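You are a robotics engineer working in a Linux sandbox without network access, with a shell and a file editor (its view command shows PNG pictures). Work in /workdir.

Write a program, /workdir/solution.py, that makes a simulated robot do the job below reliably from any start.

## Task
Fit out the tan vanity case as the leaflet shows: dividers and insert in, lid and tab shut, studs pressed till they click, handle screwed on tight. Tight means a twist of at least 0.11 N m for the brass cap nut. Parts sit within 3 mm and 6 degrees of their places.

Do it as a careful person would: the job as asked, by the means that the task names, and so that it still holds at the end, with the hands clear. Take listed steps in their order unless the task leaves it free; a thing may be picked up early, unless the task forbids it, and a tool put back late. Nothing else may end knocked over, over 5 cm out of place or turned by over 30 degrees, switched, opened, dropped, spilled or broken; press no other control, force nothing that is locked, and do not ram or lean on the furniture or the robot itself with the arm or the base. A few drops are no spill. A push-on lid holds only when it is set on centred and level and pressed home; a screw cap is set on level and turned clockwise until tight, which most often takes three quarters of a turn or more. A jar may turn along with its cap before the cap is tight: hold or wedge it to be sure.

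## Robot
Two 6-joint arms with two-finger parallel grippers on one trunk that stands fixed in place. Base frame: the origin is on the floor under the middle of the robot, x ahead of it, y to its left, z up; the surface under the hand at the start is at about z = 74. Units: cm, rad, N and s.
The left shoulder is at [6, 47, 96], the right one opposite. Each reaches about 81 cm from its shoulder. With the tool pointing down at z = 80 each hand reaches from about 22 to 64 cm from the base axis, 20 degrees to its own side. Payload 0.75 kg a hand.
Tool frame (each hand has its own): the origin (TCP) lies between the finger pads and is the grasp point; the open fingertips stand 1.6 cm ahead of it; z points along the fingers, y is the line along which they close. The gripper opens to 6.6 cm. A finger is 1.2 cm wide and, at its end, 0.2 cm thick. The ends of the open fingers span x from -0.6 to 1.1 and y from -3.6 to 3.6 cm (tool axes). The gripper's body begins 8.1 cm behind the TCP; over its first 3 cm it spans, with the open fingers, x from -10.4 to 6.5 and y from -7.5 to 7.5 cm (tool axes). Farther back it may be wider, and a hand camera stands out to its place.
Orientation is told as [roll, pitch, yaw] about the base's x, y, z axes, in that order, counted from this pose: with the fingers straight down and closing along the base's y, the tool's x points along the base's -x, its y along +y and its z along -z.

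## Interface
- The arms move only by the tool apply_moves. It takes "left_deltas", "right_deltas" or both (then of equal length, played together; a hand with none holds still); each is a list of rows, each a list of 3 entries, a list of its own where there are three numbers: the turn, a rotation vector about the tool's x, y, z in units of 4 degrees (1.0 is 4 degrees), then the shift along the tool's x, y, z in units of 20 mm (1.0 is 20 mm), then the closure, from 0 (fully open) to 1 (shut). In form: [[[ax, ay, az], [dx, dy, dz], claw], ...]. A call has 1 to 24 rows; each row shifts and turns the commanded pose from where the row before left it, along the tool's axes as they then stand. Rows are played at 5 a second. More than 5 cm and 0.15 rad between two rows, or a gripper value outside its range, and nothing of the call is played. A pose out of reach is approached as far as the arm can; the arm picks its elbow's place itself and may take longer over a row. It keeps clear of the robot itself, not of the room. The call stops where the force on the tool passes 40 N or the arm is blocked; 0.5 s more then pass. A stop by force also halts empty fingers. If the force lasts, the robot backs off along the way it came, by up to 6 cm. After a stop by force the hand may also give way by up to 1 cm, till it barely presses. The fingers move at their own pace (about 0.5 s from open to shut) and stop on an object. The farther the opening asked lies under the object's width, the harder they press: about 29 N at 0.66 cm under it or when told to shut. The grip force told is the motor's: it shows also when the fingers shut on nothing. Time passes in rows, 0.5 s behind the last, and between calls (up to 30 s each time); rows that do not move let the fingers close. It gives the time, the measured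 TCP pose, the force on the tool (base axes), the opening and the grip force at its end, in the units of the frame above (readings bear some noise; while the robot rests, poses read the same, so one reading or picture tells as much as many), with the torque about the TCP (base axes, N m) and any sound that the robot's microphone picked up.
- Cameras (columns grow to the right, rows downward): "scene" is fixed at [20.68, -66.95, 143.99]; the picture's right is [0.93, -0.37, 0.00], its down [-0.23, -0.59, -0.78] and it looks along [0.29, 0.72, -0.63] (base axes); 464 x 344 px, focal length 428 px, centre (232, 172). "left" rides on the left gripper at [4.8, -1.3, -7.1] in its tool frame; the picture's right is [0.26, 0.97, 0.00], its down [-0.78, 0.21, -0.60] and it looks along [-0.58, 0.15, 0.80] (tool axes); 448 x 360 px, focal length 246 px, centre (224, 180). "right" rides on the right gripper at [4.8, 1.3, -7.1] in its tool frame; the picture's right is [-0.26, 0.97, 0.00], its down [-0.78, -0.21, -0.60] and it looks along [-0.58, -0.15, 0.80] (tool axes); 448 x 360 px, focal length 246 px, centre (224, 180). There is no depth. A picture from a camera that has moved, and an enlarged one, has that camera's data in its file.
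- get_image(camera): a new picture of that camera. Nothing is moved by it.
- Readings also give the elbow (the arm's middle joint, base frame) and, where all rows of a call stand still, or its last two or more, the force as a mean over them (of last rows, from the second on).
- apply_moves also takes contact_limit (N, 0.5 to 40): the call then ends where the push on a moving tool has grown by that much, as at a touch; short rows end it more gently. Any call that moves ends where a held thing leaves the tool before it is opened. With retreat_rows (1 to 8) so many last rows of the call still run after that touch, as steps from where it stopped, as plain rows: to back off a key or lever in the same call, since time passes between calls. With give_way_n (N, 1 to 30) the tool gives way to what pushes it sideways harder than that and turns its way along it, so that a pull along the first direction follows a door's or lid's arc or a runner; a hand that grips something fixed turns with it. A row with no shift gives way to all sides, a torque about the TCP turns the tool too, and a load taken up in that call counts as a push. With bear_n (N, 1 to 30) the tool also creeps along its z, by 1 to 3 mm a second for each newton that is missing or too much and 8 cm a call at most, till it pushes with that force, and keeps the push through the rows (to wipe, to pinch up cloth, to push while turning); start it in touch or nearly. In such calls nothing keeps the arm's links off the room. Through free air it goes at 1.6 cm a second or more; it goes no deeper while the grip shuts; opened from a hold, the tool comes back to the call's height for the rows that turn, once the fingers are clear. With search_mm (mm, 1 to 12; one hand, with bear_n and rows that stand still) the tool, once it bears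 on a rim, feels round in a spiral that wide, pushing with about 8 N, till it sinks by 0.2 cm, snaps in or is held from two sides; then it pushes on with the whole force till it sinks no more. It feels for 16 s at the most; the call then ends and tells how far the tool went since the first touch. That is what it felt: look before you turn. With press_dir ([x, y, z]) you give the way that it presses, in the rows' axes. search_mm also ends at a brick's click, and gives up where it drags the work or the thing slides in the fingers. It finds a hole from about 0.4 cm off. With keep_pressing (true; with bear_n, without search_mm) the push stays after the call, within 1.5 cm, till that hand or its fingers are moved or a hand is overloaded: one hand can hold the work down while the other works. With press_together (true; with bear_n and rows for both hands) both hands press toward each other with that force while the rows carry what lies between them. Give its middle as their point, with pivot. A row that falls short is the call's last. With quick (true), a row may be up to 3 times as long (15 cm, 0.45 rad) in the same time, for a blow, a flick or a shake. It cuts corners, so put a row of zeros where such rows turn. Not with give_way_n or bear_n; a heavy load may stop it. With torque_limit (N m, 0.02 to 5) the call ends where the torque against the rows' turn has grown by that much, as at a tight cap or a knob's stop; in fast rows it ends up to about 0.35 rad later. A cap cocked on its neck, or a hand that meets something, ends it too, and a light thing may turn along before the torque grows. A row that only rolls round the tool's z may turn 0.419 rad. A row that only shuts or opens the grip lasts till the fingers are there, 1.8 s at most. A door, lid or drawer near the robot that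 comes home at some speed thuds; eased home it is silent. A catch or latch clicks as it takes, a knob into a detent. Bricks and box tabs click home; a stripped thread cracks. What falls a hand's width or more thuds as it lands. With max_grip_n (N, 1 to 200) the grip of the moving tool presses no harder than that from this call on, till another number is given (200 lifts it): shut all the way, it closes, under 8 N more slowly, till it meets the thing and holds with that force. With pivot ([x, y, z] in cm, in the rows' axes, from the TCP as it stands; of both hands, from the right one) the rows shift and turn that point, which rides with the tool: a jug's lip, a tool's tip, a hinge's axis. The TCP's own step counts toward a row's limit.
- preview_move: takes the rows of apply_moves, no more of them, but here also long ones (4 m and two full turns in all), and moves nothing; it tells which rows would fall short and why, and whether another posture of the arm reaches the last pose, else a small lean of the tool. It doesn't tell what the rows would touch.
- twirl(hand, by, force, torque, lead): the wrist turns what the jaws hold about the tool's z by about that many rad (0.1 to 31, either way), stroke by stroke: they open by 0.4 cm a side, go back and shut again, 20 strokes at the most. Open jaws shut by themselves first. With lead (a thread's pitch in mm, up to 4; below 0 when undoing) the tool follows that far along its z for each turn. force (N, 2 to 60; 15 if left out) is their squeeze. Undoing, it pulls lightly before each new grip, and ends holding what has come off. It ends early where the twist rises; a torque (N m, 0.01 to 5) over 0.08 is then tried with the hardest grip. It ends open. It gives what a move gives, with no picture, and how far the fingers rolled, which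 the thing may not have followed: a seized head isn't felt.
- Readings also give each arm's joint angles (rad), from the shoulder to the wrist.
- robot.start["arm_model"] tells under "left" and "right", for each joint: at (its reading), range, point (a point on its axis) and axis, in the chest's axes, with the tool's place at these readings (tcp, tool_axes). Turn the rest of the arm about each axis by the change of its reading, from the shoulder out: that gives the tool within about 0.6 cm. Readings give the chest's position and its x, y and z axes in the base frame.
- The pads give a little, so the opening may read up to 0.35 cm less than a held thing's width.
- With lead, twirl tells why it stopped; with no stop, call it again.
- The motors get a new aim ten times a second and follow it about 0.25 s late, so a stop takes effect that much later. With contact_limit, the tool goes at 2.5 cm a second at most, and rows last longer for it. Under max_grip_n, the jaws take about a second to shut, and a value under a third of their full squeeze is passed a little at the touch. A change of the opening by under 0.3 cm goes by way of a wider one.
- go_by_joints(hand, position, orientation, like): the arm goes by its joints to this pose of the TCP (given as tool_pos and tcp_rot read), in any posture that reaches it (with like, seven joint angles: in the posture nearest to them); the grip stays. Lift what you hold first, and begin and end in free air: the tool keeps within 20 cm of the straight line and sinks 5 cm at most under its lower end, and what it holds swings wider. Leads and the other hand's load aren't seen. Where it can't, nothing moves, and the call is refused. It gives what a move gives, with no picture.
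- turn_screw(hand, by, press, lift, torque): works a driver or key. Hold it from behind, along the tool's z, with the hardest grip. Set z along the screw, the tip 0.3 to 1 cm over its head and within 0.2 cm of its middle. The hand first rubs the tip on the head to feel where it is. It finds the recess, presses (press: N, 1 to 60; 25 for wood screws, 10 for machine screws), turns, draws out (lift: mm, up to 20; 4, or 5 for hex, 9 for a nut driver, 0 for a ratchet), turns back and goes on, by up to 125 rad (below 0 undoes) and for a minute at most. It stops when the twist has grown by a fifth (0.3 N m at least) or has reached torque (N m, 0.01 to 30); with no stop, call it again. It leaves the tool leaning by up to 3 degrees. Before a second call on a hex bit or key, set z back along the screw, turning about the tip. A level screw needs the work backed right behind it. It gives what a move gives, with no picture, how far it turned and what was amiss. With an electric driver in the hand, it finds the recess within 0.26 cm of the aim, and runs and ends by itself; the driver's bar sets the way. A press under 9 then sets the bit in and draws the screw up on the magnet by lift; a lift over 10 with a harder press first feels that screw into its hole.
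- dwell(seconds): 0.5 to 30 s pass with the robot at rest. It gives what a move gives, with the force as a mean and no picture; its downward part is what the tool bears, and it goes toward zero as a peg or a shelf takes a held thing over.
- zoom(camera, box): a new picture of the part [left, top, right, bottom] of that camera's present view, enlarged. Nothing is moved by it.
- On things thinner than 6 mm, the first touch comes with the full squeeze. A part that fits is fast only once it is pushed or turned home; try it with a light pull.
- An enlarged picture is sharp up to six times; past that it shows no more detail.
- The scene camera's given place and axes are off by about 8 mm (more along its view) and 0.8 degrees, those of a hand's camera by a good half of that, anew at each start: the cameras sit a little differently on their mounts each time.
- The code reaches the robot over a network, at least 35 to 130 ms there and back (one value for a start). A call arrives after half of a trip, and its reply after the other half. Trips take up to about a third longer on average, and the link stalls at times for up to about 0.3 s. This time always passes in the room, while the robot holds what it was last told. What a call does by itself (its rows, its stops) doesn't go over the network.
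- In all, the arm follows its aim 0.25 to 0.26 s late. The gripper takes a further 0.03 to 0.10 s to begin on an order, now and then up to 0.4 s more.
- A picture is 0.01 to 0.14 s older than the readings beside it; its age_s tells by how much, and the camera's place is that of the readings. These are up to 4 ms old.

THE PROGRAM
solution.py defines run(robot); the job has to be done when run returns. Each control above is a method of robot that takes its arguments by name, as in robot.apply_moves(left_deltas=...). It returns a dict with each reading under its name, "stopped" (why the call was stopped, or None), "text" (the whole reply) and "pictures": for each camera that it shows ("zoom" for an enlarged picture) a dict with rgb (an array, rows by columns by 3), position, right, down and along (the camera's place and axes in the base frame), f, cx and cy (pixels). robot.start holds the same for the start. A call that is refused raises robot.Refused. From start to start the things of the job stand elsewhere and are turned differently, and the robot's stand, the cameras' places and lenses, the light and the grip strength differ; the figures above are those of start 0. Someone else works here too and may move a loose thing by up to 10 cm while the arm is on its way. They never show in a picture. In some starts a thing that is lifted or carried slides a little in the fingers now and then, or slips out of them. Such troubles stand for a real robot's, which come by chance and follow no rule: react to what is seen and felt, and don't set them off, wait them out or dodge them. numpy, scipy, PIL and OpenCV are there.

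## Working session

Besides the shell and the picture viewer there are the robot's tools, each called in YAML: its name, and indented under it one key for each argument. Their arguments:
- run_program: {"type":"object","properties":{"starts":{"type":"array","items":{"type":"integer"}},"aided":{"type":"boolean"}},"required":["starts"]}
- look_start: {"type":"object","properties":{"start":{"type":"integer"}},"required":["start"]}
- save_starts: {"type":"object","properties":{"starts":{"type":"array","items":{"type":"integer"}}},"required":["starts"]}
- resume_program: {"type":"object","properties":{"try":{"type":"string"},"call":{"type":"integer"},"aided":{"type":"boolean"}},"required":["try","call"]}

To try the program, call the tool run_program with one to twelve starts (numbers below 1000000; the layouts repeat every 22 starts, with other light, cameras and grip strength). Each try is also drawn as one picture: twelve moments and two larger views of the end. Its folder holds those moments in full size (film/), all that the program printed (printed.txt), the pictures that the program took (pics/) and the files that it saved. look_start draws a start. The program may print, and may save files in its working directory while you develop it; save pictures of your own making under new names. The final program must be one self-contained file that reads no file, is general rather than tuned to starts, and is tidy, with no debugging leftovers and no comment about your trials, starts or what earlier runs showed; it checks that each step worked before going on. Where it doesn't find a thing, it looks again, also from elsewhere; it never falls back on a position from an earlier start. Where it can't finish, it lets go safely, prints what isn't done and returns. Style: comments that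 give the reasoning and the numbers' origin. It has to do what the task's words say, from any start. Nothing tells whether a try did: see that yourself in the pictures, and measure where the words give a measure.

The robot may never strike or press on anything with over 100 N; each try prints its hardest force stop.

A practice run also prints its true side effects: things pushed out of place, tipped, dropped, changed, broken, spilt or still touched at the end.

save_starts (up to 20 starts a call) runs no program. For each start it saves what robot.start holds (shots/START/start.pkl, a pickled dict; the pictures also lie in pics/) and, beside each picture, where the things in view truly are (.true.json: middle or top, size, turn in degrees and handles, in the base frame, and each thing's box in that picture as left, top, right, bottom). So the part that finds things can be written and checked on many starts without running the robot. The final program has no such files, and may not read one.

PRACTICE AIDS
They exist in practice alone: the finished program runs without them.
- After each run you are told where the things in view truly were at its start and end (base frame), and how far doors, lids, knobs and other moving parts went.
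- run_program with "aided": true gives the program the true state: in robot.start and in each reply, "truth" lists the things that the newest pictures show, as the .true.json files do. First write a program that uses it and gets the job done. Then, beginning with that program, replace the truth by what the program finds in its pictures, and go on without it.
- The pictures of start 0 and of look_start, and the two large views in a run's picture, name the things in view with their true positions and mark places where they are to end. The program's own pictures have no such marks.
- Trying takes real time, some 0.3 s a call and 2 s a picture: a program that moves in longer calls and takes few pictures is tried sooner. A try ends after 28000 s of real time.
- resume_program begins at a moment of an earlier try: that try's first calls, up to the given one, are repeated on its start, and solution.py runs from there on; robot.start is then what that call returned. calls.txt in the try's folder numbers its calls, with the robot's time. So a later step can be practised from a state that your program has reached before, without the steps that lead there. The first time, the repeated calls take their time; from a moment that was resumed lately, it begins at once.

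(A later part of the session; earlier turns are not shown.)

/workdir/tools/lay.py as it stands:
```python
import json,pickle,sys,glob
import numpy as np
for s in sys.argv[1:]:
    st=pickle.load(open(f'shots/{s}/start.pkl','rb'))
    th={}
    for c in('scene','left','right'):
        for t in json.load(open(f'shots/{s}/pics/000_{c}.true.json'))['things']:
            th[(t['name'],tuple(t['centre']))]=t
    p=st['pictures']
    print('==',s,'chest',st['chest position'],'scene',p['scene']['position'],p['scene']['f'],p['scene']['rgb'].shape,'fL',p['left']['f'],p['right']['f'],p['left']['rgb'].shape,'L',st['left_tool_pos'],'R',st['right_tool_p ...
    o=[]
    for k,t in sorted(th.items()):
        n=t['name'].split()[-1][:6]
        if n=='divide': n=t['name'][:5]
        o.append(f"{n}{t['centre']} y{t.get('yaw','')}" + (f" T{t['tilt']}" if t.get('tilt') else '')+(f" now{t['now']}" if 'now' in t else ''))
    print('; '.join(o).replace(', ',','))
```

View /workdir/start0/pics/000_scene.png

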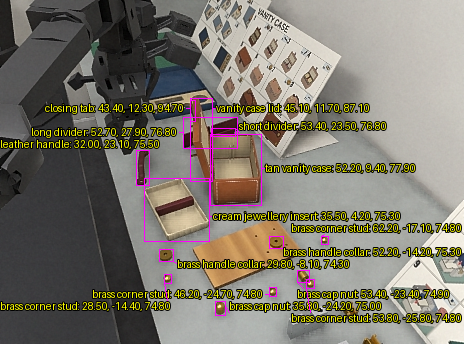

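```bash
cd /workdir && python tools/lay.py 0 1 2 3 4 5 6 7 8 9 10 11 && cat exp/sfm.py exp/ba.py exp/fitk.py && ls runs runs/005_start5 runs/005_start5/pics | head -80
```

```text
== 0 chest [-0.0, 0.02, 96.0] scene [ 20.68 -66.95 143.99] 427.6 (344, 464, 3) fL 246.3 246.3 (360, 448, 3) L [33.25, 11.74, 102.87] R [26.07, -12.42, 108.34] [6.0, 47.0, 0.0]
nut[35.8,-24.2,75.0] y75.0; nut[53.4,-23.4,74.9] y177.0 T87; stud[28.5,-14.4,74.8] y-176.0; stud[46.2,-24.7,74.8] y-14.0; stud[53.8,-25.8,74.8] y-50.0; stud[62.2,-17.1,74.8] y111.0; collar[29.8,-8.1,74.3] y56.0; collar[52.2,-14.2,75.3] y59.0; tab[43.4,12.3,94.7] y now85.0; insert[35.5,4.2,75.3] y95.0; stand[53.1,25.7,75.0] y-81.0; handle[32.0,23.1,75.5] y-106.0; long [52.7,27.9,76.8] y9.0; short[53.4,23.5,76.8] y9.0; case[52.2,9.4,77.9] y72.0; lid[45.1,11.7,87.1] y now102.0
== 1 chest [-0.01, -0.0, 96.0] scene [ 12.24  -6.27 178.08] 362.5 (344, 464, 3) fL 246.3 246.3 (360, 448, 3) L [29.7, 19.17, 110.19] R [27.19, -9.59, 107.18] [6.0, 47.0, 0.0]
nut[36.8,2.5,74.9] y-6.0 T87; nut[38.4,7.7,75.0] y-131.0; stud[43.1,-17.9,74.8] y-157.0; stud[64.0,13.7,74.8] y123.0; collar[45.9,6.2,74.3] y-87.0; collar[62.1,-6.8,74.3] y107.0; tab[45.5,26.2,94.7] y now85.0; insert[29.2,17.8,75.3] y-93.0; board[40.5,-4.5,74.5] y-90.0; handle[47.7,36.1,75.5] y106.0; long [34.1,35.4,76.8] y12.0; cheek[43.5,-23.5,76.3] y-90.0; short[35.0,31.1,76.8] y12.0; case[45.5,17.0,77.9] y0.0; lid[45.5,24.5,87.1] y now102.0; trough[28.7,-29.5,75.5] y-90.0
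== 2 chest [0.0, 0.0, 96.01] scene [ 11.33 -35.66 156.07] 374.1 (344, 464, 3) fL 246.3 246.3 (360, 448, 3) L [35.93, 21.26, 103.79] R [33.97, -9.28, 97.29] [6.0, 47.0, 0.0]
nut[47.7,-12.1,75.0] y6.0; nut[59.4,-5.4,75.0] y-53.0; stud[27.4,-4.3,74.8] y60.0; stud[52.6,37.7,74.8] y116.0; collar[35.6,-10.8,74.3] y-170.0; collar[42.1,-14.1,74.3] y0.0; tab[52.3,15.2,94.7] y now85.0; insert[36.3,17.7,75.3] y-87.0; board[45.5,0.5,74.5] y-90.0; handle[35.5,41.1,75.5] y-176.0; long [46.6,52.6,76.8] y-12.0; cheek[48.5,-18.5,76.3] y-90.0; short[45.7,48.3,76.8] y-12.0; case[53.7,24.3,77.9] y171.0; lid[52.6,16.9,87.1] y now102.0; trough[33.7,-24.5,75.5] y-90.0
== 3 chest [0.02, 0.0, 96.0] scene [ 22.53 -84.28 119.4 ] 454.1 (344, 464, 3) fL 246.3 246.3 (360, 448, 3) L [33.24, 11.86, 102.78] R [31.13, -16.68, 104.7] [6.0, 47.0, 0.0]
nut[26.9,-15.2,75.0] y175.0; nut[58.3,-20.9,75.0] y167.0; stud[23.0,-4.4,74.8] y-76.0; stud[24.6,-0.5,74.8] y128.0; stud[33.4,16.6,74.8] y-19.0; stud[55.5,-7.3,74.8] y81.0; collar[31.1,-27.5,74.3] y-152.0; collar[48.2,-14.2,75.3] y-15.0; tab[44.8,4.5,94.7] y now85.0; insert[37.5,2.6,75.3] y-117.0; stand[31.5,24.3,75.0] y-71.0; handle[50.4,23.7,75.5] y-4.0; long [30.8,26.4,76.8] y19.0; short[32.2,22.2,76.8] y19.0; case[54.0,5.3,77.9] y95.0; lid[46.5,4.6,87.1] y now102.0
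== 4 chest [-0.02, -0.01, 96.03] scene [ 31.33  76.52 147.87] 436.4 (344, 464, 3) fL 246.3 246.3 (360, 448, 3) L [35.12, 2.0, 97.14] R [41.12, -34.41, 103.51] [6.0, 47.0, 0.0]
nut[24.3,-16.1,75.0] y20.0; nut[54.0,-7.4,75.0] y-47.0; stud[37.4,-13.8,74.8] y-72.0; stud[51.7,-13.8,74.8] y-150.0; collar[28.5,-35.0,74.3] y-88.0; collar[59.5,-9.4,74.3] y157.0; tab[33.4,3.6,94.7] y now85.0; insert[28.4,-5.0,75.3] y-90.0; stand[47.2,20.6,75.0] y-88.0; board[40.5,-24.5,74.5] y-90.0; handle[30.3,18.1,75.5] y-104.0; long [47.1,22.8,76.8] y2.0; cheek[43.5,-43.5,76.3] y-90.0; short[47.3,18.4,76.8] y2.0; case[42.4,1.6,77.9] y77.0; lid[35.1,3.3,87.1] y now102.0
== 5 chest [-0.01, -0.01, 95.99] scene [ 13.49 -70.23 122.71] 472.6 (344, 464, 3) fL 246.3 246.3 (360, 448, 3) L [37.04, 19.27, 101.13] R [32.5, -13.68, 105.75] [6.0, 47.0, 0.0]
nut[45.6,-12.4,76.0] y-23.0; nut[59.3,-21.5,75.0] y-102.0; stud[26.4,-3.8,74.8] y-98.0; stud[39.9,-0.3,74.8] y6.0; stud[42.5,5.5,74.8] y170.0; stud[63.3,-13.0,74.8] y66.0; collar[36.9,-14.5,75.3] y-136.0; collar[58.9,6.9,74.3] y-120.0; tab[35.7,19.1,94.7] y now85.0; insert[30.6,9.2,75.3] y-100.0; stand[47.2,37.2,75.0] y-88.0; handle[30.7,29.3,75.5] y-60.0; long [47.1,39.4,76.8] y2.0; short[47.3,35.0,76.8] y2.0; case[44.9,18.1,77.9] y84.0; lid[37.4,19.0,87.1] y now102.0
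== 6 chest [-0.0, -0.01, 96.01] scene [ -2.44  10.88 176.54] 354.4 (344, 464, 3) fL 246.3 246.3 (360, 448, 3) L [34.35, 35.6, 99.98] R [34.78, -5.57, 99.93] [6.0, 47.0, 0.0]
nut[31.4,7.6,75.0] y-169.0; nut[39.1,-1.9,76.0] y139.0; stud[36.2,14.8,74.8] y170.0; stud[36.3,-11.8,74.8] y149.0; stud[57.5,2.8,74.8] y106.0; collar[28.5,-5.1,74.3] y65.0; collar[37.6,8.1,74.3] y-26.0; bottle[30.8,53.3,77.3] y-90.0; tab[45.7,9.5,94.7] y now85.0; insert[27.2,20.6,75.3] y-90.0; board[40.5,-4.5,74.5] y-90.0; handle[30.0,38.5,75.5] y152.0; long [52.1,35.5,76.8] y-35.0; short[49.5,31.9,76.8] y-35.0; case[52.3,15.9,77.9] y134.0; lid[47.0,10.7,87.1] y now102.0
== 7 chest [-0.01, 0.0, 96.0] scene [  8.95  21.33 184.53] 413.5 (344, 464, 3) fL 246.3 246.3 (360, 448, 3) L [41.21, 23.25, 100.29] R [33.65, -10.57, 102.14] [6.0, 47.0, 0.0]
nut[50.2,11.1,75.0] y-139.0; nut[50.7,-18.4,75.0] y101.0; stud[32.9,-1.8,74.8] y-122.0; stud[39.5,-18.5,74.8] y-111.0; stud[40.9,4.7,74.8] y-86.0; stud[47.6,18.1,74.8] y145.0; collar[41.7,9.8,74.3] y4.0; collar[49.1,-12.2,75.1] y-69.0 T38; tab[52.4,13.1,94.7] y now85.0; insert[32.4,9.7,75.3] y-90.0; handle[37.4,31.6,75.5] y-68.0; long [56.2,43.0,76.8] y-38.0; cheek[48.5,-23.5,76.3] y-90.0; short[53.5,39.5,76.8] y-38.0; case[61.5,14.4,77.9] y98.0; lid[54.1,13.3,87.1] y now102.0
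== 8 chest [-0.0, 0.0, 96.0] scene [ 13.48 -76.72 123.93] 455.9 (344, 464, 3) fL 246.3 246.3 (360, 448, 3) L [27.35, 9.41, 108.46] R [26.81, -10.76, 106.42] [6.0, 47.0, 0.0]
nut[42.7,-17.5,76.0] y-10.0; nut[57.6,-1.7,75.0] y11.0; stud[52.2,-23.9,74.8] y-9.0; stud[55.7,-6.3,74.8] y158.0; stud[55.9,-17.0,74.8] y-154.0; collar[23.0,-15.8,74.3] y174.0; collar[29.8,-21.9,74.3] y-21.0; tab[50.8,9.3,94.7] y now85.0; insert[27.5,2.4,75.3] y-94.0; board[38.5,-13.6,74.5] y-90.0; handle[33.3,21.4,75.5] y0.0; long [42.9,33.7,76.8] y-27.0; cheek[43.5,-33.5,76.3] y-90.0; short[41.0,29.8,76.8] y-27.0; case[41.7,7.8,77.9] y-81.0; lid[49.1,9.0,87.1] y now102.0
== 9 chest [0.01, -0.0, 96.0] scene [ -0.73  30.17 214.  ] 472.6 (344, 464, 3) fL 246.3 246.3 (360, 448, 3) L [31.18, 27.81, 107.01] R [34.46, -7.16, 101.28] [6.0, 47.0, 0.0]
nut[30.9,5.1,75.0] y-108.0; nut[59.7,-2.6,75.0] y-148.0; stud[33.1,-14.6,74.8] y-102.0; stud[40.3,12.3,74.8] y49.0; collar[29.0,-4.2,74.3] y164.0; collar[68.1,16.0,74.3] y144.0; tab[49.1,32.0,94.7] y now85.0; insert[32.1,20.1,75.3] y-87.0; board[45.5,0.5,74.5] y-90.0; handle[43.9,36.6,75.5] y-165.0; long [50.3,48.4,76.8] y-17.0; cheek[48.5,-18.5,76.3] y-90.0; short[49.1,44.2,76.8] y-17.0; case[51.2,23.0,77.9] y13.0; lid[49.5,30.3,87.1] y now102.0; trough[33.7,-24.5,75.5] y-90.0
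== 10 chest [0.02, -0.01, 96.01] scene [ 19.38  13.01 188.13] 321.9 (344, 464, 3) fL 246.3 246.3 (360, 448, 3) L [35.54, 32.32, 101.99] R [34.65, -5.9, 97.25] [6.0, 47.0, 0.0]
stud[40.6,21.9,74.8] y-164.0; stud[42.9,-19.0,74.8] y8.0; stud[55.6,2.2,74.8] y-175.0; collar[39.6,13.5,74.3] y-179.0; collar[45.4,4.4,74.3] y155.0; tab[53.0,27.1,94.7] y now85.0; insert[28.5,16.5,75.3] y-80.0; board[40.5,-4.5,74.5] y-90.0; handle[35.9,40.4,75.5] y-37.0; long [54.5,40.9,76.8] y23.0; cheek[43.5,-30.5,76.3] y-90.0; cheek[43.5,-23.5,76.3] y-90.0; short[56.2,36.9,76.8] y23.0; case[54.3,18.0,77.9] y8.0; lid[53.3,25.4,87.1] y now102.0; trough[28.7,-29.5,75.5] y-90.0
== 11 chest [-0.01, -0.01, 95.99] scene [ 27.14 108.99 129.91] 419.1 (344, 464, 3) fL 246.3 246.3 (360, 448, 3) L [41.4, 39.37, 101.16] R [35.2, -2.33, 100.05] [6.0, 47.0, 0.0]
nut[23.7,6.8,75.0] y-138.0; nut[39.9,0.4,76.0] y87.0; stud[43.4,-6.9,74.8] y-13.0 T163; stud[44.6,38.1,74.8] y88.0; collar[52.6,36.4,74.3] y148.0; collar[54.8,24.6,74.3] y-155.0; tab[52.8,22.8,94.7] y now85.0; insert[29.4,23.1,75.3] y-92.0; stand[40.5,53.3,75.0] y-121.0; board[41.7,1.2,74.5] y-94.0; handle[38.6,44.4,75.5] y-3.0; long [41.6,55.2,76.8] y-31.0; cheek[43.5,-13.5,76.3] y-90.0; short[39.3,51.4,76.8] y-31.0; case[43.6,23.5,77.9] y-94.0; lid[51.0,23.0,87.1] y now102.0
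import sys; sys.path.insert(0,'exp')
from base import *
import glob,json,itertools
from scipy.optimize import least_squares
from scipy.sparse import lil_matrix
import scipy.ndimage as ndi
np.set_printoptions(precision=2,suppress=True,linewidth=200)
def load(d):
    log=pickle.load(open(d+'/log.pkl','rb')); st=log[0][2]
    K={h:Kin(st['arm_model'][h]) for h in('left','right')}
    fs=sorted(f for f in glob.glob(d+'/pics/*.png') if not f.split('/')[-1].startswith('000'))
    V=[];last=st;i=0;prev={h:np.array(st[h+'_joint angles'])[JI] for h in K}
    for n,k,r in log[1:]:
        if 'time' in r: last=r
        if r['pictures']:
            f=fs[i]; i+=1
            h=k['camera']
            if h=='scene': continue
            p=list(r['pictures'].values())[0]
            u,_,v=np.linalg.svd(np.c_[p['right'],p['down'],p['along']])
            q=np.array(last[h+'_joint angles'])[JI]
            V.append(dict(h=h,file=f,im=cv2.imread(f),C=pose(u@v,p['position']),T=read_pose(last,h),q=q,dq=q-prev[h],f=p['f'],c=np.array([p['cx'],p['cy']]),last=last)); prev[h]=q
    M={}
    for h in K:
        Ms=[inv(v['T'])@v['C'] for v in V if v['h']==h]
        if not Ms: continue
        m=np.mean(Ms,0); u,_,v=np.linalg.svd(m[:3,:3]); M[h]=pose(u@v,m[:3,3])
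    for v in V: v['q']=K[v['h']].ik(v['C']@inv(M[v['h']]),v['q'])
    return log,K,M,V
def tracks(V):
    sift=cv2.SIFT_create(contrastThreshold=0.02,enable_precise_upscale=True)
    for h in('left','right'):
        ims=[v['im'].max(2) for v in V if v['h']==h]
        mask=~ndi.binary_dilation(np.percentile(ims,90,axis=0)<80,iterations=6)
        for v in V:
            if v['h']!=h: continue
            kp,de=sift.detectAndCompute(cv2.cvtColor(v['im'],cv2.COLOR_BGR2GRAY),mask.astype(np.uint8))
            v['uv']=np.array([k.pt for k in kp])+0.5; v['de']=np.sqrt(de/de.sum(1,keepdims=True))
            r=np.c_[(v['uv']-v['c'])/v['f'],np.ones(len(kp))]; v['n']=r[:,:2]; r=r@v['C'][:3,:3].T; v['ray']=r/np.linalg.norm(r,axis=1)[:,None]
    par={}
    def find(a):
        while par.setdefault(a,a)!=a: a=par[a]
        return a
    for i,j in itertools.combinations(range(len(V)),2):
        a,b=V[i],V[j]; D=np.sqrt(np.maximum(2-2*a['de']@b['de'].T,0))
        o=np.argsort(D,1)[:,:2]; ii=np.arange(len(D)); ok=(D[ii,o[:,0]]<0.8*D[ii,o[:,1]])&(D.argmin(0)[o[:,0]]==ii)
        ii=ii[ok]; jj=o[ok,0]
        t=b['C'][:3,3]-a['C'][:3,3]; t/=np.linalg.norm(t)
        ok=np.abs(np.cross(a['ray'][ii],b['ray'][jj])@t)<0.12; ii,jj=ii[ok],jj[ok]
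        if len(ii)<12: continue
        E,m=cv2.findEssentialMat(a['n'][ii],b['n'][jj],np.eye(3),cv2.RANSAC,0.999,1/246)
        if m is None or m.sum()<11: continue
        for x,y in zip(ii[m[:,0]>0],jj[m[:,0]>0]): par[find((i,x))]=find((j,y))
    G={}
    for a in list(par): G.setdefault(find(a),[]).append(a)
    return [g for g in G.values() if len(g)>=3 and len({a for a,b in g})==len(g)]
if __name__=='__main__':
  for d in sys.argv[1:]:
    log,K,M,V=load(d); G=tracks(V)
    vi=np.array([a for g in G for a,b in g]); pi=np.array([k for k,g in enumerate(G) for _ in g]); n=np.array([V[a]['n'][b] for g in G for a,b in g])
    print(len(G),len(vi),np.bincount(vi)); 
    with np.printoptions(precision=4): print(M)
    pickle.dump((K,M,[{k:v[k] for k in('h','C','q','dq','T','file')} for v in V],vi,pi,n,log[0][2]['truth']),open('tmp/sfm_'+d.split('/')[-1]+'.pkl','wb'))
import sys; sys.path.insert(0,'exp')
from sfm import *
def tri(Cs,vi,pi,n):
    r=np.einsum('nij,nj->ni',Cs[vi,:3,:3],np.c_[n,np.ones(len(n))]); r/=np.linalg.norm(r,axis=1)[:,None]
    P=np.eye(3)-r[:,:,None]*r[:,None,:]; A=np.zeros((pi.max()+1,3,3)); b=np.zeros((pi.max()+1,3))
    np.add.at(A,pi,P); np.add.at(b,pi,np.einsum('nij,nj->ni',P,Cs[vi,:3,3]))
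    return np.linalg.solve(A+1e-9*np.eye(3),b[...,None])[...,0]
def skew(v):
    S=np.zeros(v.shape[:-1]+(3,3)); S[...,0,1]=-v[...,2];S[...,0,2]=v[...,1];S[...,1,0]=v[...,2];S[...,1,2]=-v[...,0];S[...,2,0]=-v[...,1];S[...,2,1]=v[...,0]; return S
def ba(fun,x,sig,vi,pi,n,X=None,Xp=None,scales=(20,10,5,3,2,1,1,0.7,0.7,0.7,0.7,0.7)):
    if X is None: X=tri(fun(x),vi,pi,n)
    N=len(X); nv=vi.max()+1
    for sc in scales:
        Cs=fun(x); nv=len(Cs)
        G=np.zeros((nv,6,len(x)))
        Ci=np.linalg.inv(Cs)
        for k in range(len(x)):
            x2=x.copy(); x2[k]+=1e-5; D=Ci@fun(x2); G[:,:,k]=np.c_[D[:,:3,3],D[:,2,1],D[:,0,2],D[:,1,0]]/1e-5
        G=G.reshape(nv*6,-1)
        Y=np.einsum('nji,nj->ni',Cs[vi,:3,:3],X[pi]-Cs[vi,:3,3]); bad=Y[:,2]<5; Y[bad,2]=5
        r=(Y[:,:2]/Y[:,2:]-n)*246
        Jp=np.zeros((len(n),2,3)); Jp[:,0,0]=Jp[:,1,1]=1/Y[:,2]; Jp[:,:,2]=-Y[:,:2]/Y[:,2:]**2; Jp*=246
        w=1/(1+(r**2).sum(1)/sc**2)/max(sc/2,0.4)**2*~bad
        JX=Jp@Cs[vi,:3,:3].transpose(0,2,1); JC=np.concatenate([-Jp,Jp@skew(Y)],2)
        U=np.zeros((nv,6,6)); np.add.at(U,vi,w[:,None,None]*JC.transpose(0,2,1)@JC)
        Vv=np.zeros((N,3,3))+1e-3*np.eye(3); np.add.at(Vv,pi,w[:,None,None]*JX.transpose(0,2,1)@JX)
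        W=np.zeros((N,nv,6,3)); W[pi,vi]=w[:,None,None]*JC.transpose(0,2,1)@JX; W=W.reshape(N,nv*6,3)
        gc=np.zeros((nv,6)); np.add.at(gc,vi,w[:,None]*np.einsum('nij,ni->nj',JC,r))
        gx=np.zeros((N,3)); np.add.at(gx,pi,w[:,None]*np.einsum('nij,ni->nj',JX,r))
        if Xp:
            for k,p in Xp.items(): Vv[k]+=np.eye(3)/0.05**2; gx[k]+=(X[k]-p)/0.05**2
        Vi=np.linalg.inv(Vv); WV=W@Vi
        import scipy.linalg as sl
        S=sl.block_diag(*U)-np.tensordot(WV,W,([0,2],[0,2])); g=gc.ravel()-np.einsum('nij,nj->i',WV,gx)
        dx=-np.linalg.solve(G.T@S@G+np.diag(1/sig**2),G.T@g+x/sig**2)
        X=X-np.einsum('nij,nj->ni',Vi,gx+np.einsum('nij,i->nj',W,G@dx)); x=x+dx
    e=np.linalg.norm(r,axis=1); print('median px',np.median(e),'inl',(e<1.5).mean())
    return x,X,e
def brass(im):
    f=cv2.GaussianBlur(im,(0,0),0.7).astype(float)+1
    g=np.median(f[(f.min(2)>70)],0); f=f/g
    y=(f[...,1]-f[...,0])/(f[...,1]+f[...,0]); m=(y>0.16)&(f[...,2]>0.2)
    m=ndi.binary_fill_holes(m); lab,k=ndi.label(m); out=[]
    for i in range(1,k+1):
        ys,xs=np.nonzero(lab==i)
        if 15<len(ys)<900 and len(ys)>0.6*(np.ptp(xs)+1)*(np.ptp(ys)+1) and xs.min()>0 and ys.min()>0 and xs.max()<447: out.append([xs.mean()+0.5,ys.mean()+0.5])
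    return np.array(out).reshape(-1,2)
if __name__=='__main__':
  for d in sys.argv[1:]:
    K,M,V,vi,pi,n,tr=pickle.load(open('tmp/sfm_'+d+'.pkl','rb'))
    C0=np.array([v['C'] for v in V])
    def free(x):
        x=x.reshape(-1,6); D=np.tile(np.eye(4),(len(x),1,1)); D[:,:3,:3]=Rot.from_rotvec(x[:,3:]).as_matrix(); D[:,:3,3]=x[:,:3]; return C0@D
    sig=np.tile([1,1,1,.05,.05,.05],len(V))
    x,X,e=ba(free,np.zeros(len(sig)),sig,vi,pi,n)
    B=[brass(cv2.imread(v['file'])) for v in V]
    N=len(X);base=(vi,pi,n)
    for rad in(12,3):
        vi,pi,n=base; Cs=free(x); Xp={}; X=X[:N]
        for t in tr:
            if not t['name'].startswith('brass'): continue
            k=len(X); X=np.vstack([X,t['centre']]); Xp[k]=np.array(t['centre'])+[0,0,0.3*('stud' in t['name'])]
            for i,C in enumerate(Cs):
                y=(X[k]-C[:3,3])@C[:3,:3]
                if y[2]<1 or not len(B[i]): continue
                dd=np.linalg.norm(B[i]-(y[:2]/y[2]*246.3+[224,180]),axis=1)
                if dd.min()<rad: vi=np.r_[vi,i];pi=np.r_[pi,k];n=np.vstack([n,(B[i][dd.argmin()]-[224,180])/246.3])
        x,X,e=ba(free,x,sig,vi,pi,n,X,Xp); print('brass',len(e[pi>=N]),np.median(e[pi>=N]))
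    Cs=free(x)
    pickle.dump((K,M,V,vi,pi,n,X,Xp,Cs),open('tmp/ba_'+d+'.pkl','wb'))
    for v,C in zip(V,Cs):
        h=v['h']; q=K[h].ik(C@inv(M[h]),v['q'])
        if d.endswith('3'): print(h[0],v['q'],np.sign(v['dq']).astype(int),np.round((q-v['q'])*1000),(C@inv(M[h])-v['C']@inv(M[h]))[:3,3])
import sys; sys.path.insert(0,'exp')
from ba import *
np.set_printoptions(precision=1,suppress=True,linewidth=200)
def se3(x): return pose(rotv(x[3:]),x[:3])
def grav(k,q):
    T,J=k.fk(q,True); A,P=k.A,k.P
    com=[(P[1]*0.3+P[2]*0.7,0.8,2),(P[2]*.5+P[3]*.5,0.32,3),((P[3]+P[4])/2,0.41,4),(P[4]+T[:3,2]*9,0.7,5)]
    t=np.zeros(6)
    for c,m,n in com: t[:n]+=np.einsum('ij,ij->i',A[:n],np.cross(c-P[:n],[0,0,-9.81*m]))/100
    return t
if __name__=='__main__':
 for d in sys.argv[1:]:
  K,M,V,vi,pi,n,X,Xp,Cs=pickle.load(open('tmp/ba_'+d+'.pkl','rb'))
  for v in V: v['g']=grav(K[v['h']],v['q'])
  for name,sb,sg,sv in(('off+mount',1e-6,1e-6,0),('+sag',1e-6,0.01,0),('+base',1,0.01,0),('+view',1e-6,0.01,0.005),('+view+base',1,0.01,0.005)):
    def fun(x):
        out=[]
        for i,v in enumerate(V):
            h=v['h']; y=x[:24] if h=='left' else x[24:48]
            out.append(pose(np.eye(3),K[h].pt[0])@se3(y[12:18])@pose(np.eye(3),-K[h].pt[0])@K[h].fk(v['q']+y[:6]+y[18:24]*v['g']+(x[48+6*i:54+6*i] if sv else 0))@M[h]@se3(y[6:12]))
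        return np.array(out)
    s=np.r_[[0.05]*6,[.3]*3,[.01]*3,[.5*sb]*3,[.01*sb]*3,[sg]*6]; s=np.r_[s,s,[sv]*(6*len(V) if sv else 0)]
    print(d,name,end=' '); x,X2,e=ba(fun,np.zeros(len(s)),s,vi,pi,n,X.copy(),Xp,scales=(20,5,3,1,0.7,0.7,0.7))
    if name!='off+mount' and name!='+sag':
      for y in(x[:24],x[24:48]): print('   off',y[:6]*1e3,'mount',y[6:9]*10,y[9:12]*1e3,'base',y[12:15]*10,y[15:18]*1e3,'sag',y[18:]*1e3)
    if sv: print('  sd',x[48:].reshape(-1,6).std(0)*1e3, 'corr',[round(np.corrcoef(x[48:].reshape(-1,6)[:,j],np.sign([v['dq'][j] for v in V]))[0,1],2).item() for j in range(6)])
runs:
002_start0
003_start3
004_start3
004_start5
005_start5
006_start5
007_start5
008_start5
009_start5
010_start5

runs/005_start5:
calls.txt
film
film.png
log.pkl
pics
printed.txt
solution.py

runs/005_start5/pics:
000_left.json
000_left.png
000_right.json
000_right.png
000_scene.json
000_scene.png
004_left.json
004_left.png
007_left.json
007_left.png
009_left.json
009_left.png
011_left.json
011_left.png
015_right.json
015_right.png
016_zoom.json
016_zoom.png
017_zoom.json
017_zoom.png
019_right.json
019_right.png
020_zoom.json
020_zoom.png
021_zoom.json
021_zoom.png
024_right.json
024_right.png
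025_zoom.json
025_zoom.png
026_zoom.json
026_zoom.png
028_right.json
028_right.png
029_zoom.json
029_zoom.png
030_zoom.json
030_zoom.png
034_right.json
034_right.png
035_zoom.json
035_zoom.png
036_zoom.json
036_zoom.png
044_left.json
044_left.png
045_zoom.json
045_zoom.png
048_left.json
048_left.png
049_zoom.json
049_zoom.png
054_left.json
054_left.png
055_zoom.json
055_zoom.png
060_left.json
060_left.png
```

```bash
cd /workdir && cat tools/mont.py && python tools/mont.py tmp/m.png 4 1 $(ls runs/004_start5/pics/*left.png | sed -n '2,13p') && ls runs/007_start5/pics/*.png runs/009_start5/pics/*.png | tr '\n' ' '
```

```text
import sys,cv2,numpy as np
# usage: mont.py out cols scale files...
out=sys.argv[1]; cols=int(sys.argv[2]); sc=float(sys.argv[3]); fs=sys.argv[4:]
ims=[]
for f in fs:
    im=cv2.imread(f)
    im=cv2.resize(im,None,fx=sc,fy=sc,interpolation=cv2.INTER_CUBIC if sc>1 else cv2.INTER_AREA)
    cv2.putText(im,'/'.join(f.split('/')[-3:]).replace('pics/','')[-34:],(3,12),cv2.FONT_HERSHEY_SIMPLEX,0.4,(0,255,255),1)
    ims.append(im)
h=max(i.shape[0] for i in ims); w=max(i.shape[1] for i in ims)
rows=(len(ims)+cols-1)//cols
M=np.zeros((rows*h,cols*w,3),np.uint8)
for k,i in enumerate(ims):
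    M[k//cols*h:k//cols*h+i.shape[0],k%cols*w:k%cols*w+i.shape[1]]=i
cv2.imwrite(out,M)
runs/007_start5/pics/131_left.png runs/007_start5/pics/133_left.png runs/007_start5/pics/134_zoom.png runs/007_start5/pics/135_zoom.png runs/007_start5/pics/140_right.png runs/007_start5/pics/141_zoom.png runs/007_start5/pics/142_zoom.png runs/009_start5/pics/142_left.png runs/009_start5/pics/144_zoom.png runs/009_start5/pics/155_left.png runs/009_start5/pics/166_zoom.png runs/009_start5/pics/178_left.png runs/009_start5/pics/180_zoom.png runs/009_start5/pics/190_left.png runs/009_start5/pics/196_zoom.png runs/009_start5/pics/208_left.png runs/009_start5/pics/210_zoom.png runs/009_start5/pics/221_left.png runs/009_start5/pics/231_zoom.png runs/009_start5/pics/244_right.png runs/009_start5/pics/246_zoom.png runs/009_start5/pics/267_right.png runs/009_start5/pics/269_zoom.png runs/009_start5/pics/291_left.png runs/009_start5/pics/293_zoom.png runs/009_start5/pics/303_left.png runs/009_start5/pics/309_zoom.png runs/009_start5/pics/319_left.png runs/009_start5/pics/321_zoom.png runs/009_start5/pics/332_left.png runs/009_start5/pics/337_left.png runs/009_start5/pics/349_left.png runs/009_start5/pics/351_zoom.png runs/009_start5/pics/362_left.png runs/009_start5/pics/368_left.png runs/009_start5/pics/369_zoom.png 
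```

View /workdir/tmp/m.png

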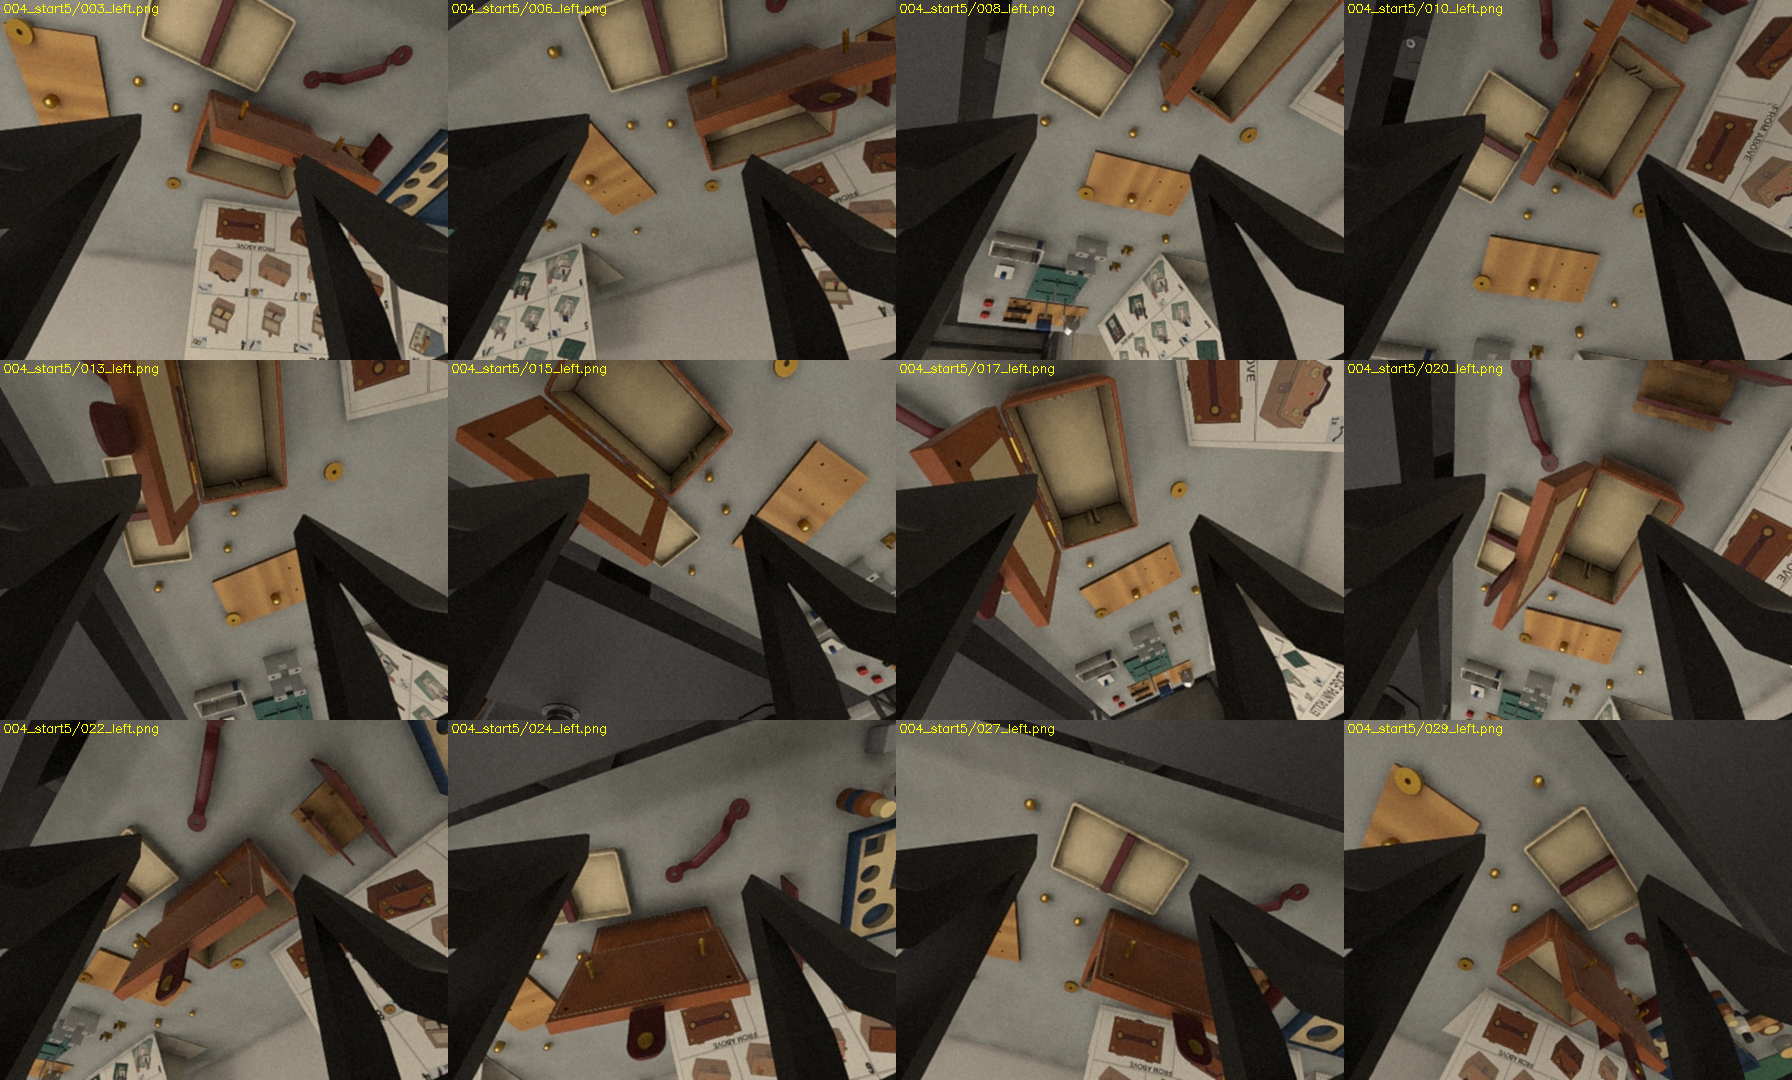

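```bash
cd /workdir && python tools/mont.py tmp/m.png 4 1 runs/007_start5/pics/{131_left,133_left,140_right}.png runs/009_start5/pics/{142_left,155_left,190_left,221_left,291_left,303_left,332_left,337_left,362_left}.png
```

```text
(no output)
```

View /workdir/tmp/m.png

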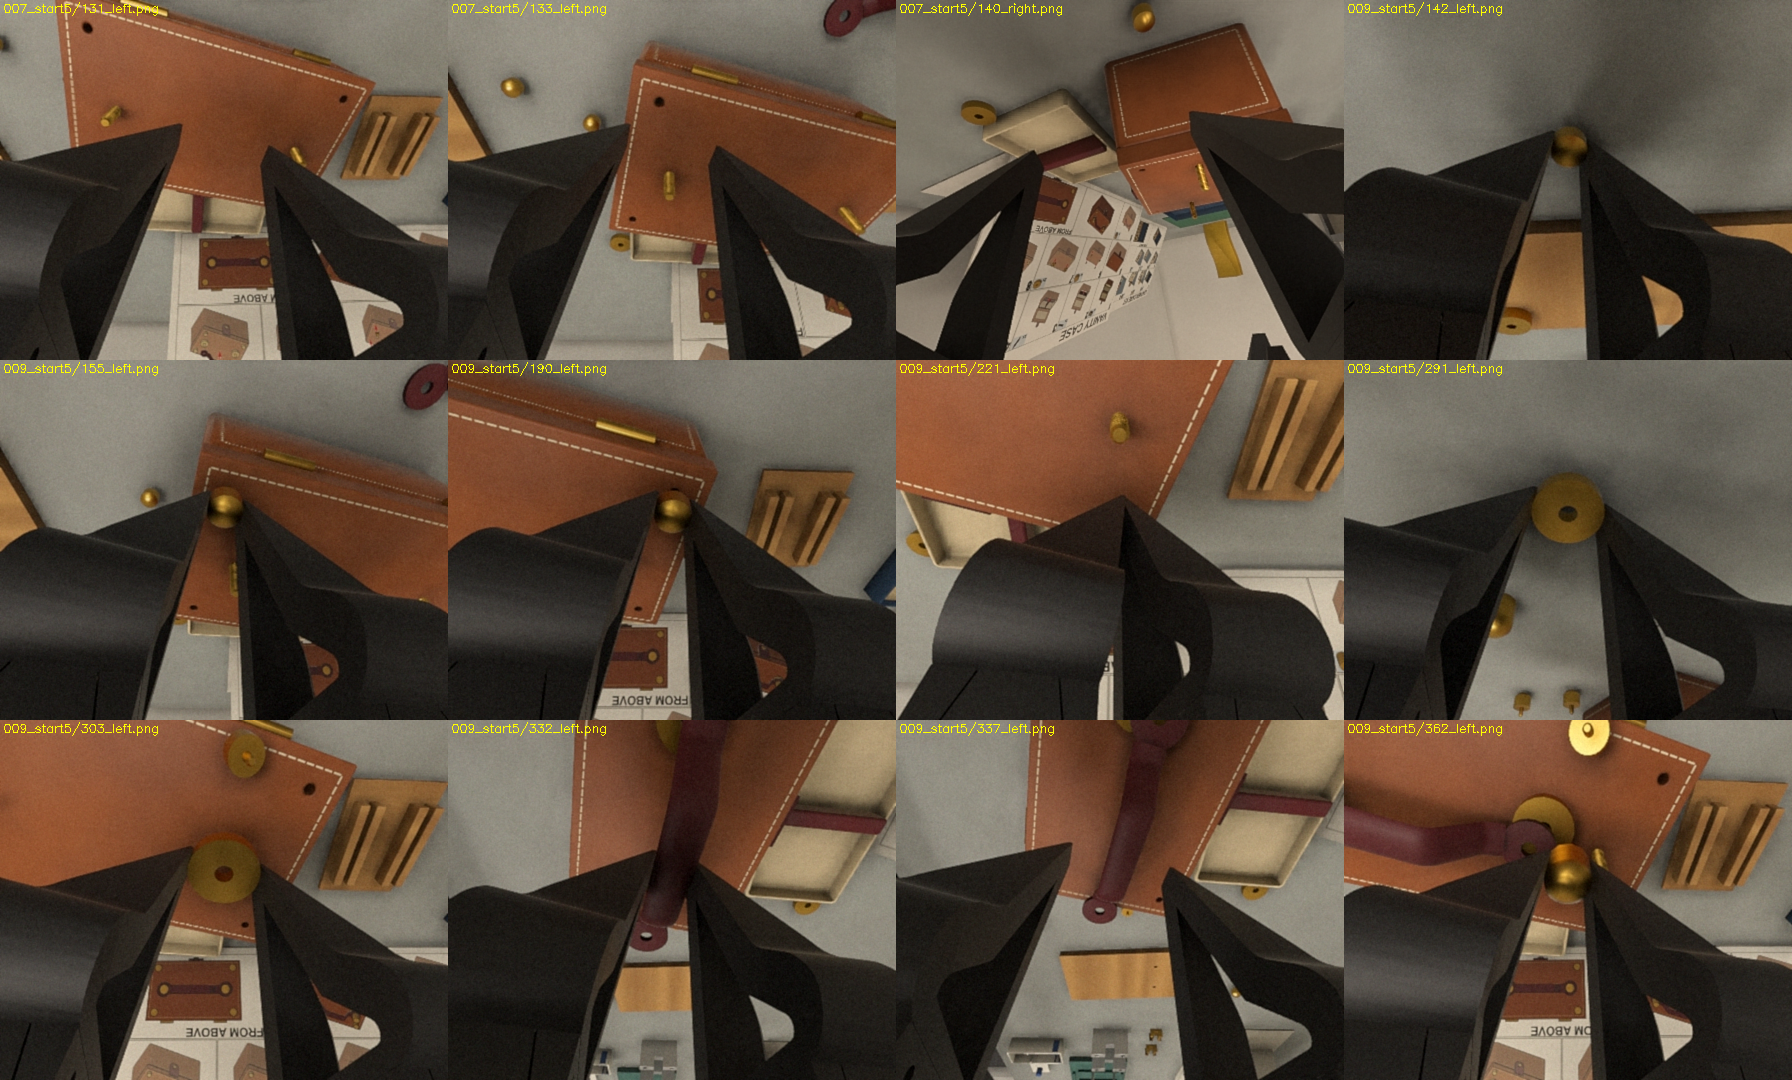

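```bash
cd /workdir && cat exp/e6.py exp/a4.py exp/a5.py && python exp/a5.py runs/010_start5 | tail -5
```

```text
def main(robot):
    L,R=begin(robot)
    A=R
    tip(A,TP(42,-15,100,40)); tip(A,TP(42,-15,86,40))
    for i in range(4):
        robot.zoom(camera='right',box=[0,0,80,64]); A.take(robot.dwell(seconds=0.5))
    for i in range(3): A.play([A.cmd]); robot.zoom(camera='right',box=[0,0,80,64])
    A.take(robot.dwell(seconds=5))
    q=A.k.ik(A.cmd,A.q); st=np.array([1,2.5,1.2,1,1,1])*1e-3
    for d in [1]*18+[-1]*36+[1]*24:
        q=q+d*st; A.play([A.k.fk(q)])
    # dither
    rng=np.random.default_rng(0); q0=q.copy(); amp=np.array([5,17,8,7,6,7])*1e-3
    for pat in ([1.3,-1.3,1.1,-1.1,.9,-.9,.7,-.7,.5,-.5,0],[1.3,1.3,-1.15,-1.15,1,1,-.85,-.85,.7,.7,-.5,-.5,0]):
        for i in range(16):
            q=q0+rng.normal(0,3e-3,6)
            A.play([A.k.fk(q+amp*p) for p in pat])
import sys; sys.path.insert(0,'exp')
from base import *
np.set_printoptions(precision=1,suppress=True,linewidth=200)
def series(d,h):
    log=pickle.load(open(d+'/log.pkl','rb'))
    st=log[0][2]; K=Kin(st['arm_model'][h]); cmd=read_pose(st,h); out=[]
    g=1 if h=='left' else -1
    M=np.array([[.2561*g,-.7756,-.577,4.8],[.9666,.2055*g,.1529*g,-1.272*g],[0,-.5968,.8024,-7.036],[0,0,0,1]])
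    for i,(n,k,r) in enumerate(log):
        rows=[]
        if 'time' in r: q=np.array(r[h+'_joint angles'])[JI]; T=read_pose(r,h)
        elif r['pictures']:
            p=list(r['pictures'].values())[0]; u,_,v=np.linalg.svd(np.c_[p['right'],p['down'],p['along']]); T=pose(u@v,p['position'])@inv(M)
        if n=='apply_moves' and h+'_deltas' in k:
            for a,t,c in k[h+'_deltas']: cmd=cmd@pose(rotv(np.array(a)*np.radians(4)),np.array(t)*2); rows.append(K.ik(cmd,q))
        out.append((n,r.get('time'),K.ik(cmd,q),K.ik(T,q),q,rows))
    return K,out
def plot(curves,f,H=150,W=1500):
    ims=[]
    for cs in curves:
        im=np.full((H,W,3),255,np.uint8); lo=min(c.min() for c in cs); hi=max(c.max() for c in cs)
        for y in np.arange(np.ceil(lo/5)*5,hi,5): yy=int((hi-y)/(hi-lo)*(H-6)+3); cv2.line(im,(0,yy),(W,yy),(225,225,225))
        for c,col in zip(cs,[(255,0,0),(0,0,255),(0,160,0)]):
            P=np.c_[np.linspace(3,W-3,len(c)),(hi-c)/(hi-lo)*(H-6)+3].astype(np.int32); cv2.polylines(im,[P],False,col)
            for p in P: cv2.circle(im,tuple(p),1,col,-1)
        im[-1]=0; ims.append(im)
    cv2.imwrite(f,np.vstack(ims))
if __name__=='__main__':
    K,o=series(sys.argv[1],sys.argv[2]); o=o[2:]; q0=o[0][2]
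    for x in o[:16]: print(x[0][:5],x[1],(x[3]-q0)*1e3)
    C=np.array([x[2]-q0 for x in o])*1e3; Q=np.array([x[3]-q0 for x in o])*1e3
    plot([[C[:,j],Q[:,j]] for j in range(6)],'tmp/m.png')
exec(open('exp/a4.py').read().split("if __name__")[0])
def fuse(K,qT,qr):
    T=K.fk(qT); F,J=K.fk(qr,True)
    e=np.r_[T[:3,3]-F[:3,3],logr(T[:3,:3]@F[:3,:3].T)]; w=1/np.array([.012]*3+[.0012]*3)
    A=np.vstack([J*w[:,None],np.eye(6)/.0006]); return qr+np.linalg.lstsq(A,np.r_[e*w,np.zeros(6)],rcond=None)[0],e
if __name__=='__main__':
    K,o=series(sys.argv[1],sys.argv[2]); o=[x for x in o[2:] if x[1]]; q0=o[0][2]
    C=np.array([x[2] for x in o]); Q=np.array([fuse(K,x[3],x[4])[0] for x in o]); print('sd',np.std([fuse(K,x[3],x[4])[1] for x in o],0)*[10,10,10,1e3,1e3,1e3])
    p0=K.fk(q0)[:3,3]; u=p0-K.pt[1]; B=rz(np.arctan2(u[1],u[0]))
    PC=np.array([(K.fk(q)[:3,3]-p0)@B for q in C])*50; PQ=np.array([(K.fk(q)[:3,3]-p0)@B for q in Q])*50
    plot([[(Q-C)[:,j]*1e3] for j in range(6)]+[[(PQ-PC)[:,j]] for j in range(3)],'tmp/m.png',H=100)
    for a,b in((-30,-16),(-14,None)): print((Q-C)[a:b].mean(0)*1e3,(Q-C)[a:b].std(0)*1e3,(PQ-PC)[a:b].std(0)/5)Traceback (most recent call last):
  File "/workdir/exp/a5.py", line 7, in <module>
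    K,o=series(sys.argv[1],sys.argv[2]); o=[x for x in o[2:] if x[1]]; q0=o[0][2]
                           ~~~~~~~~^^^
IndexError: list index out of range
```

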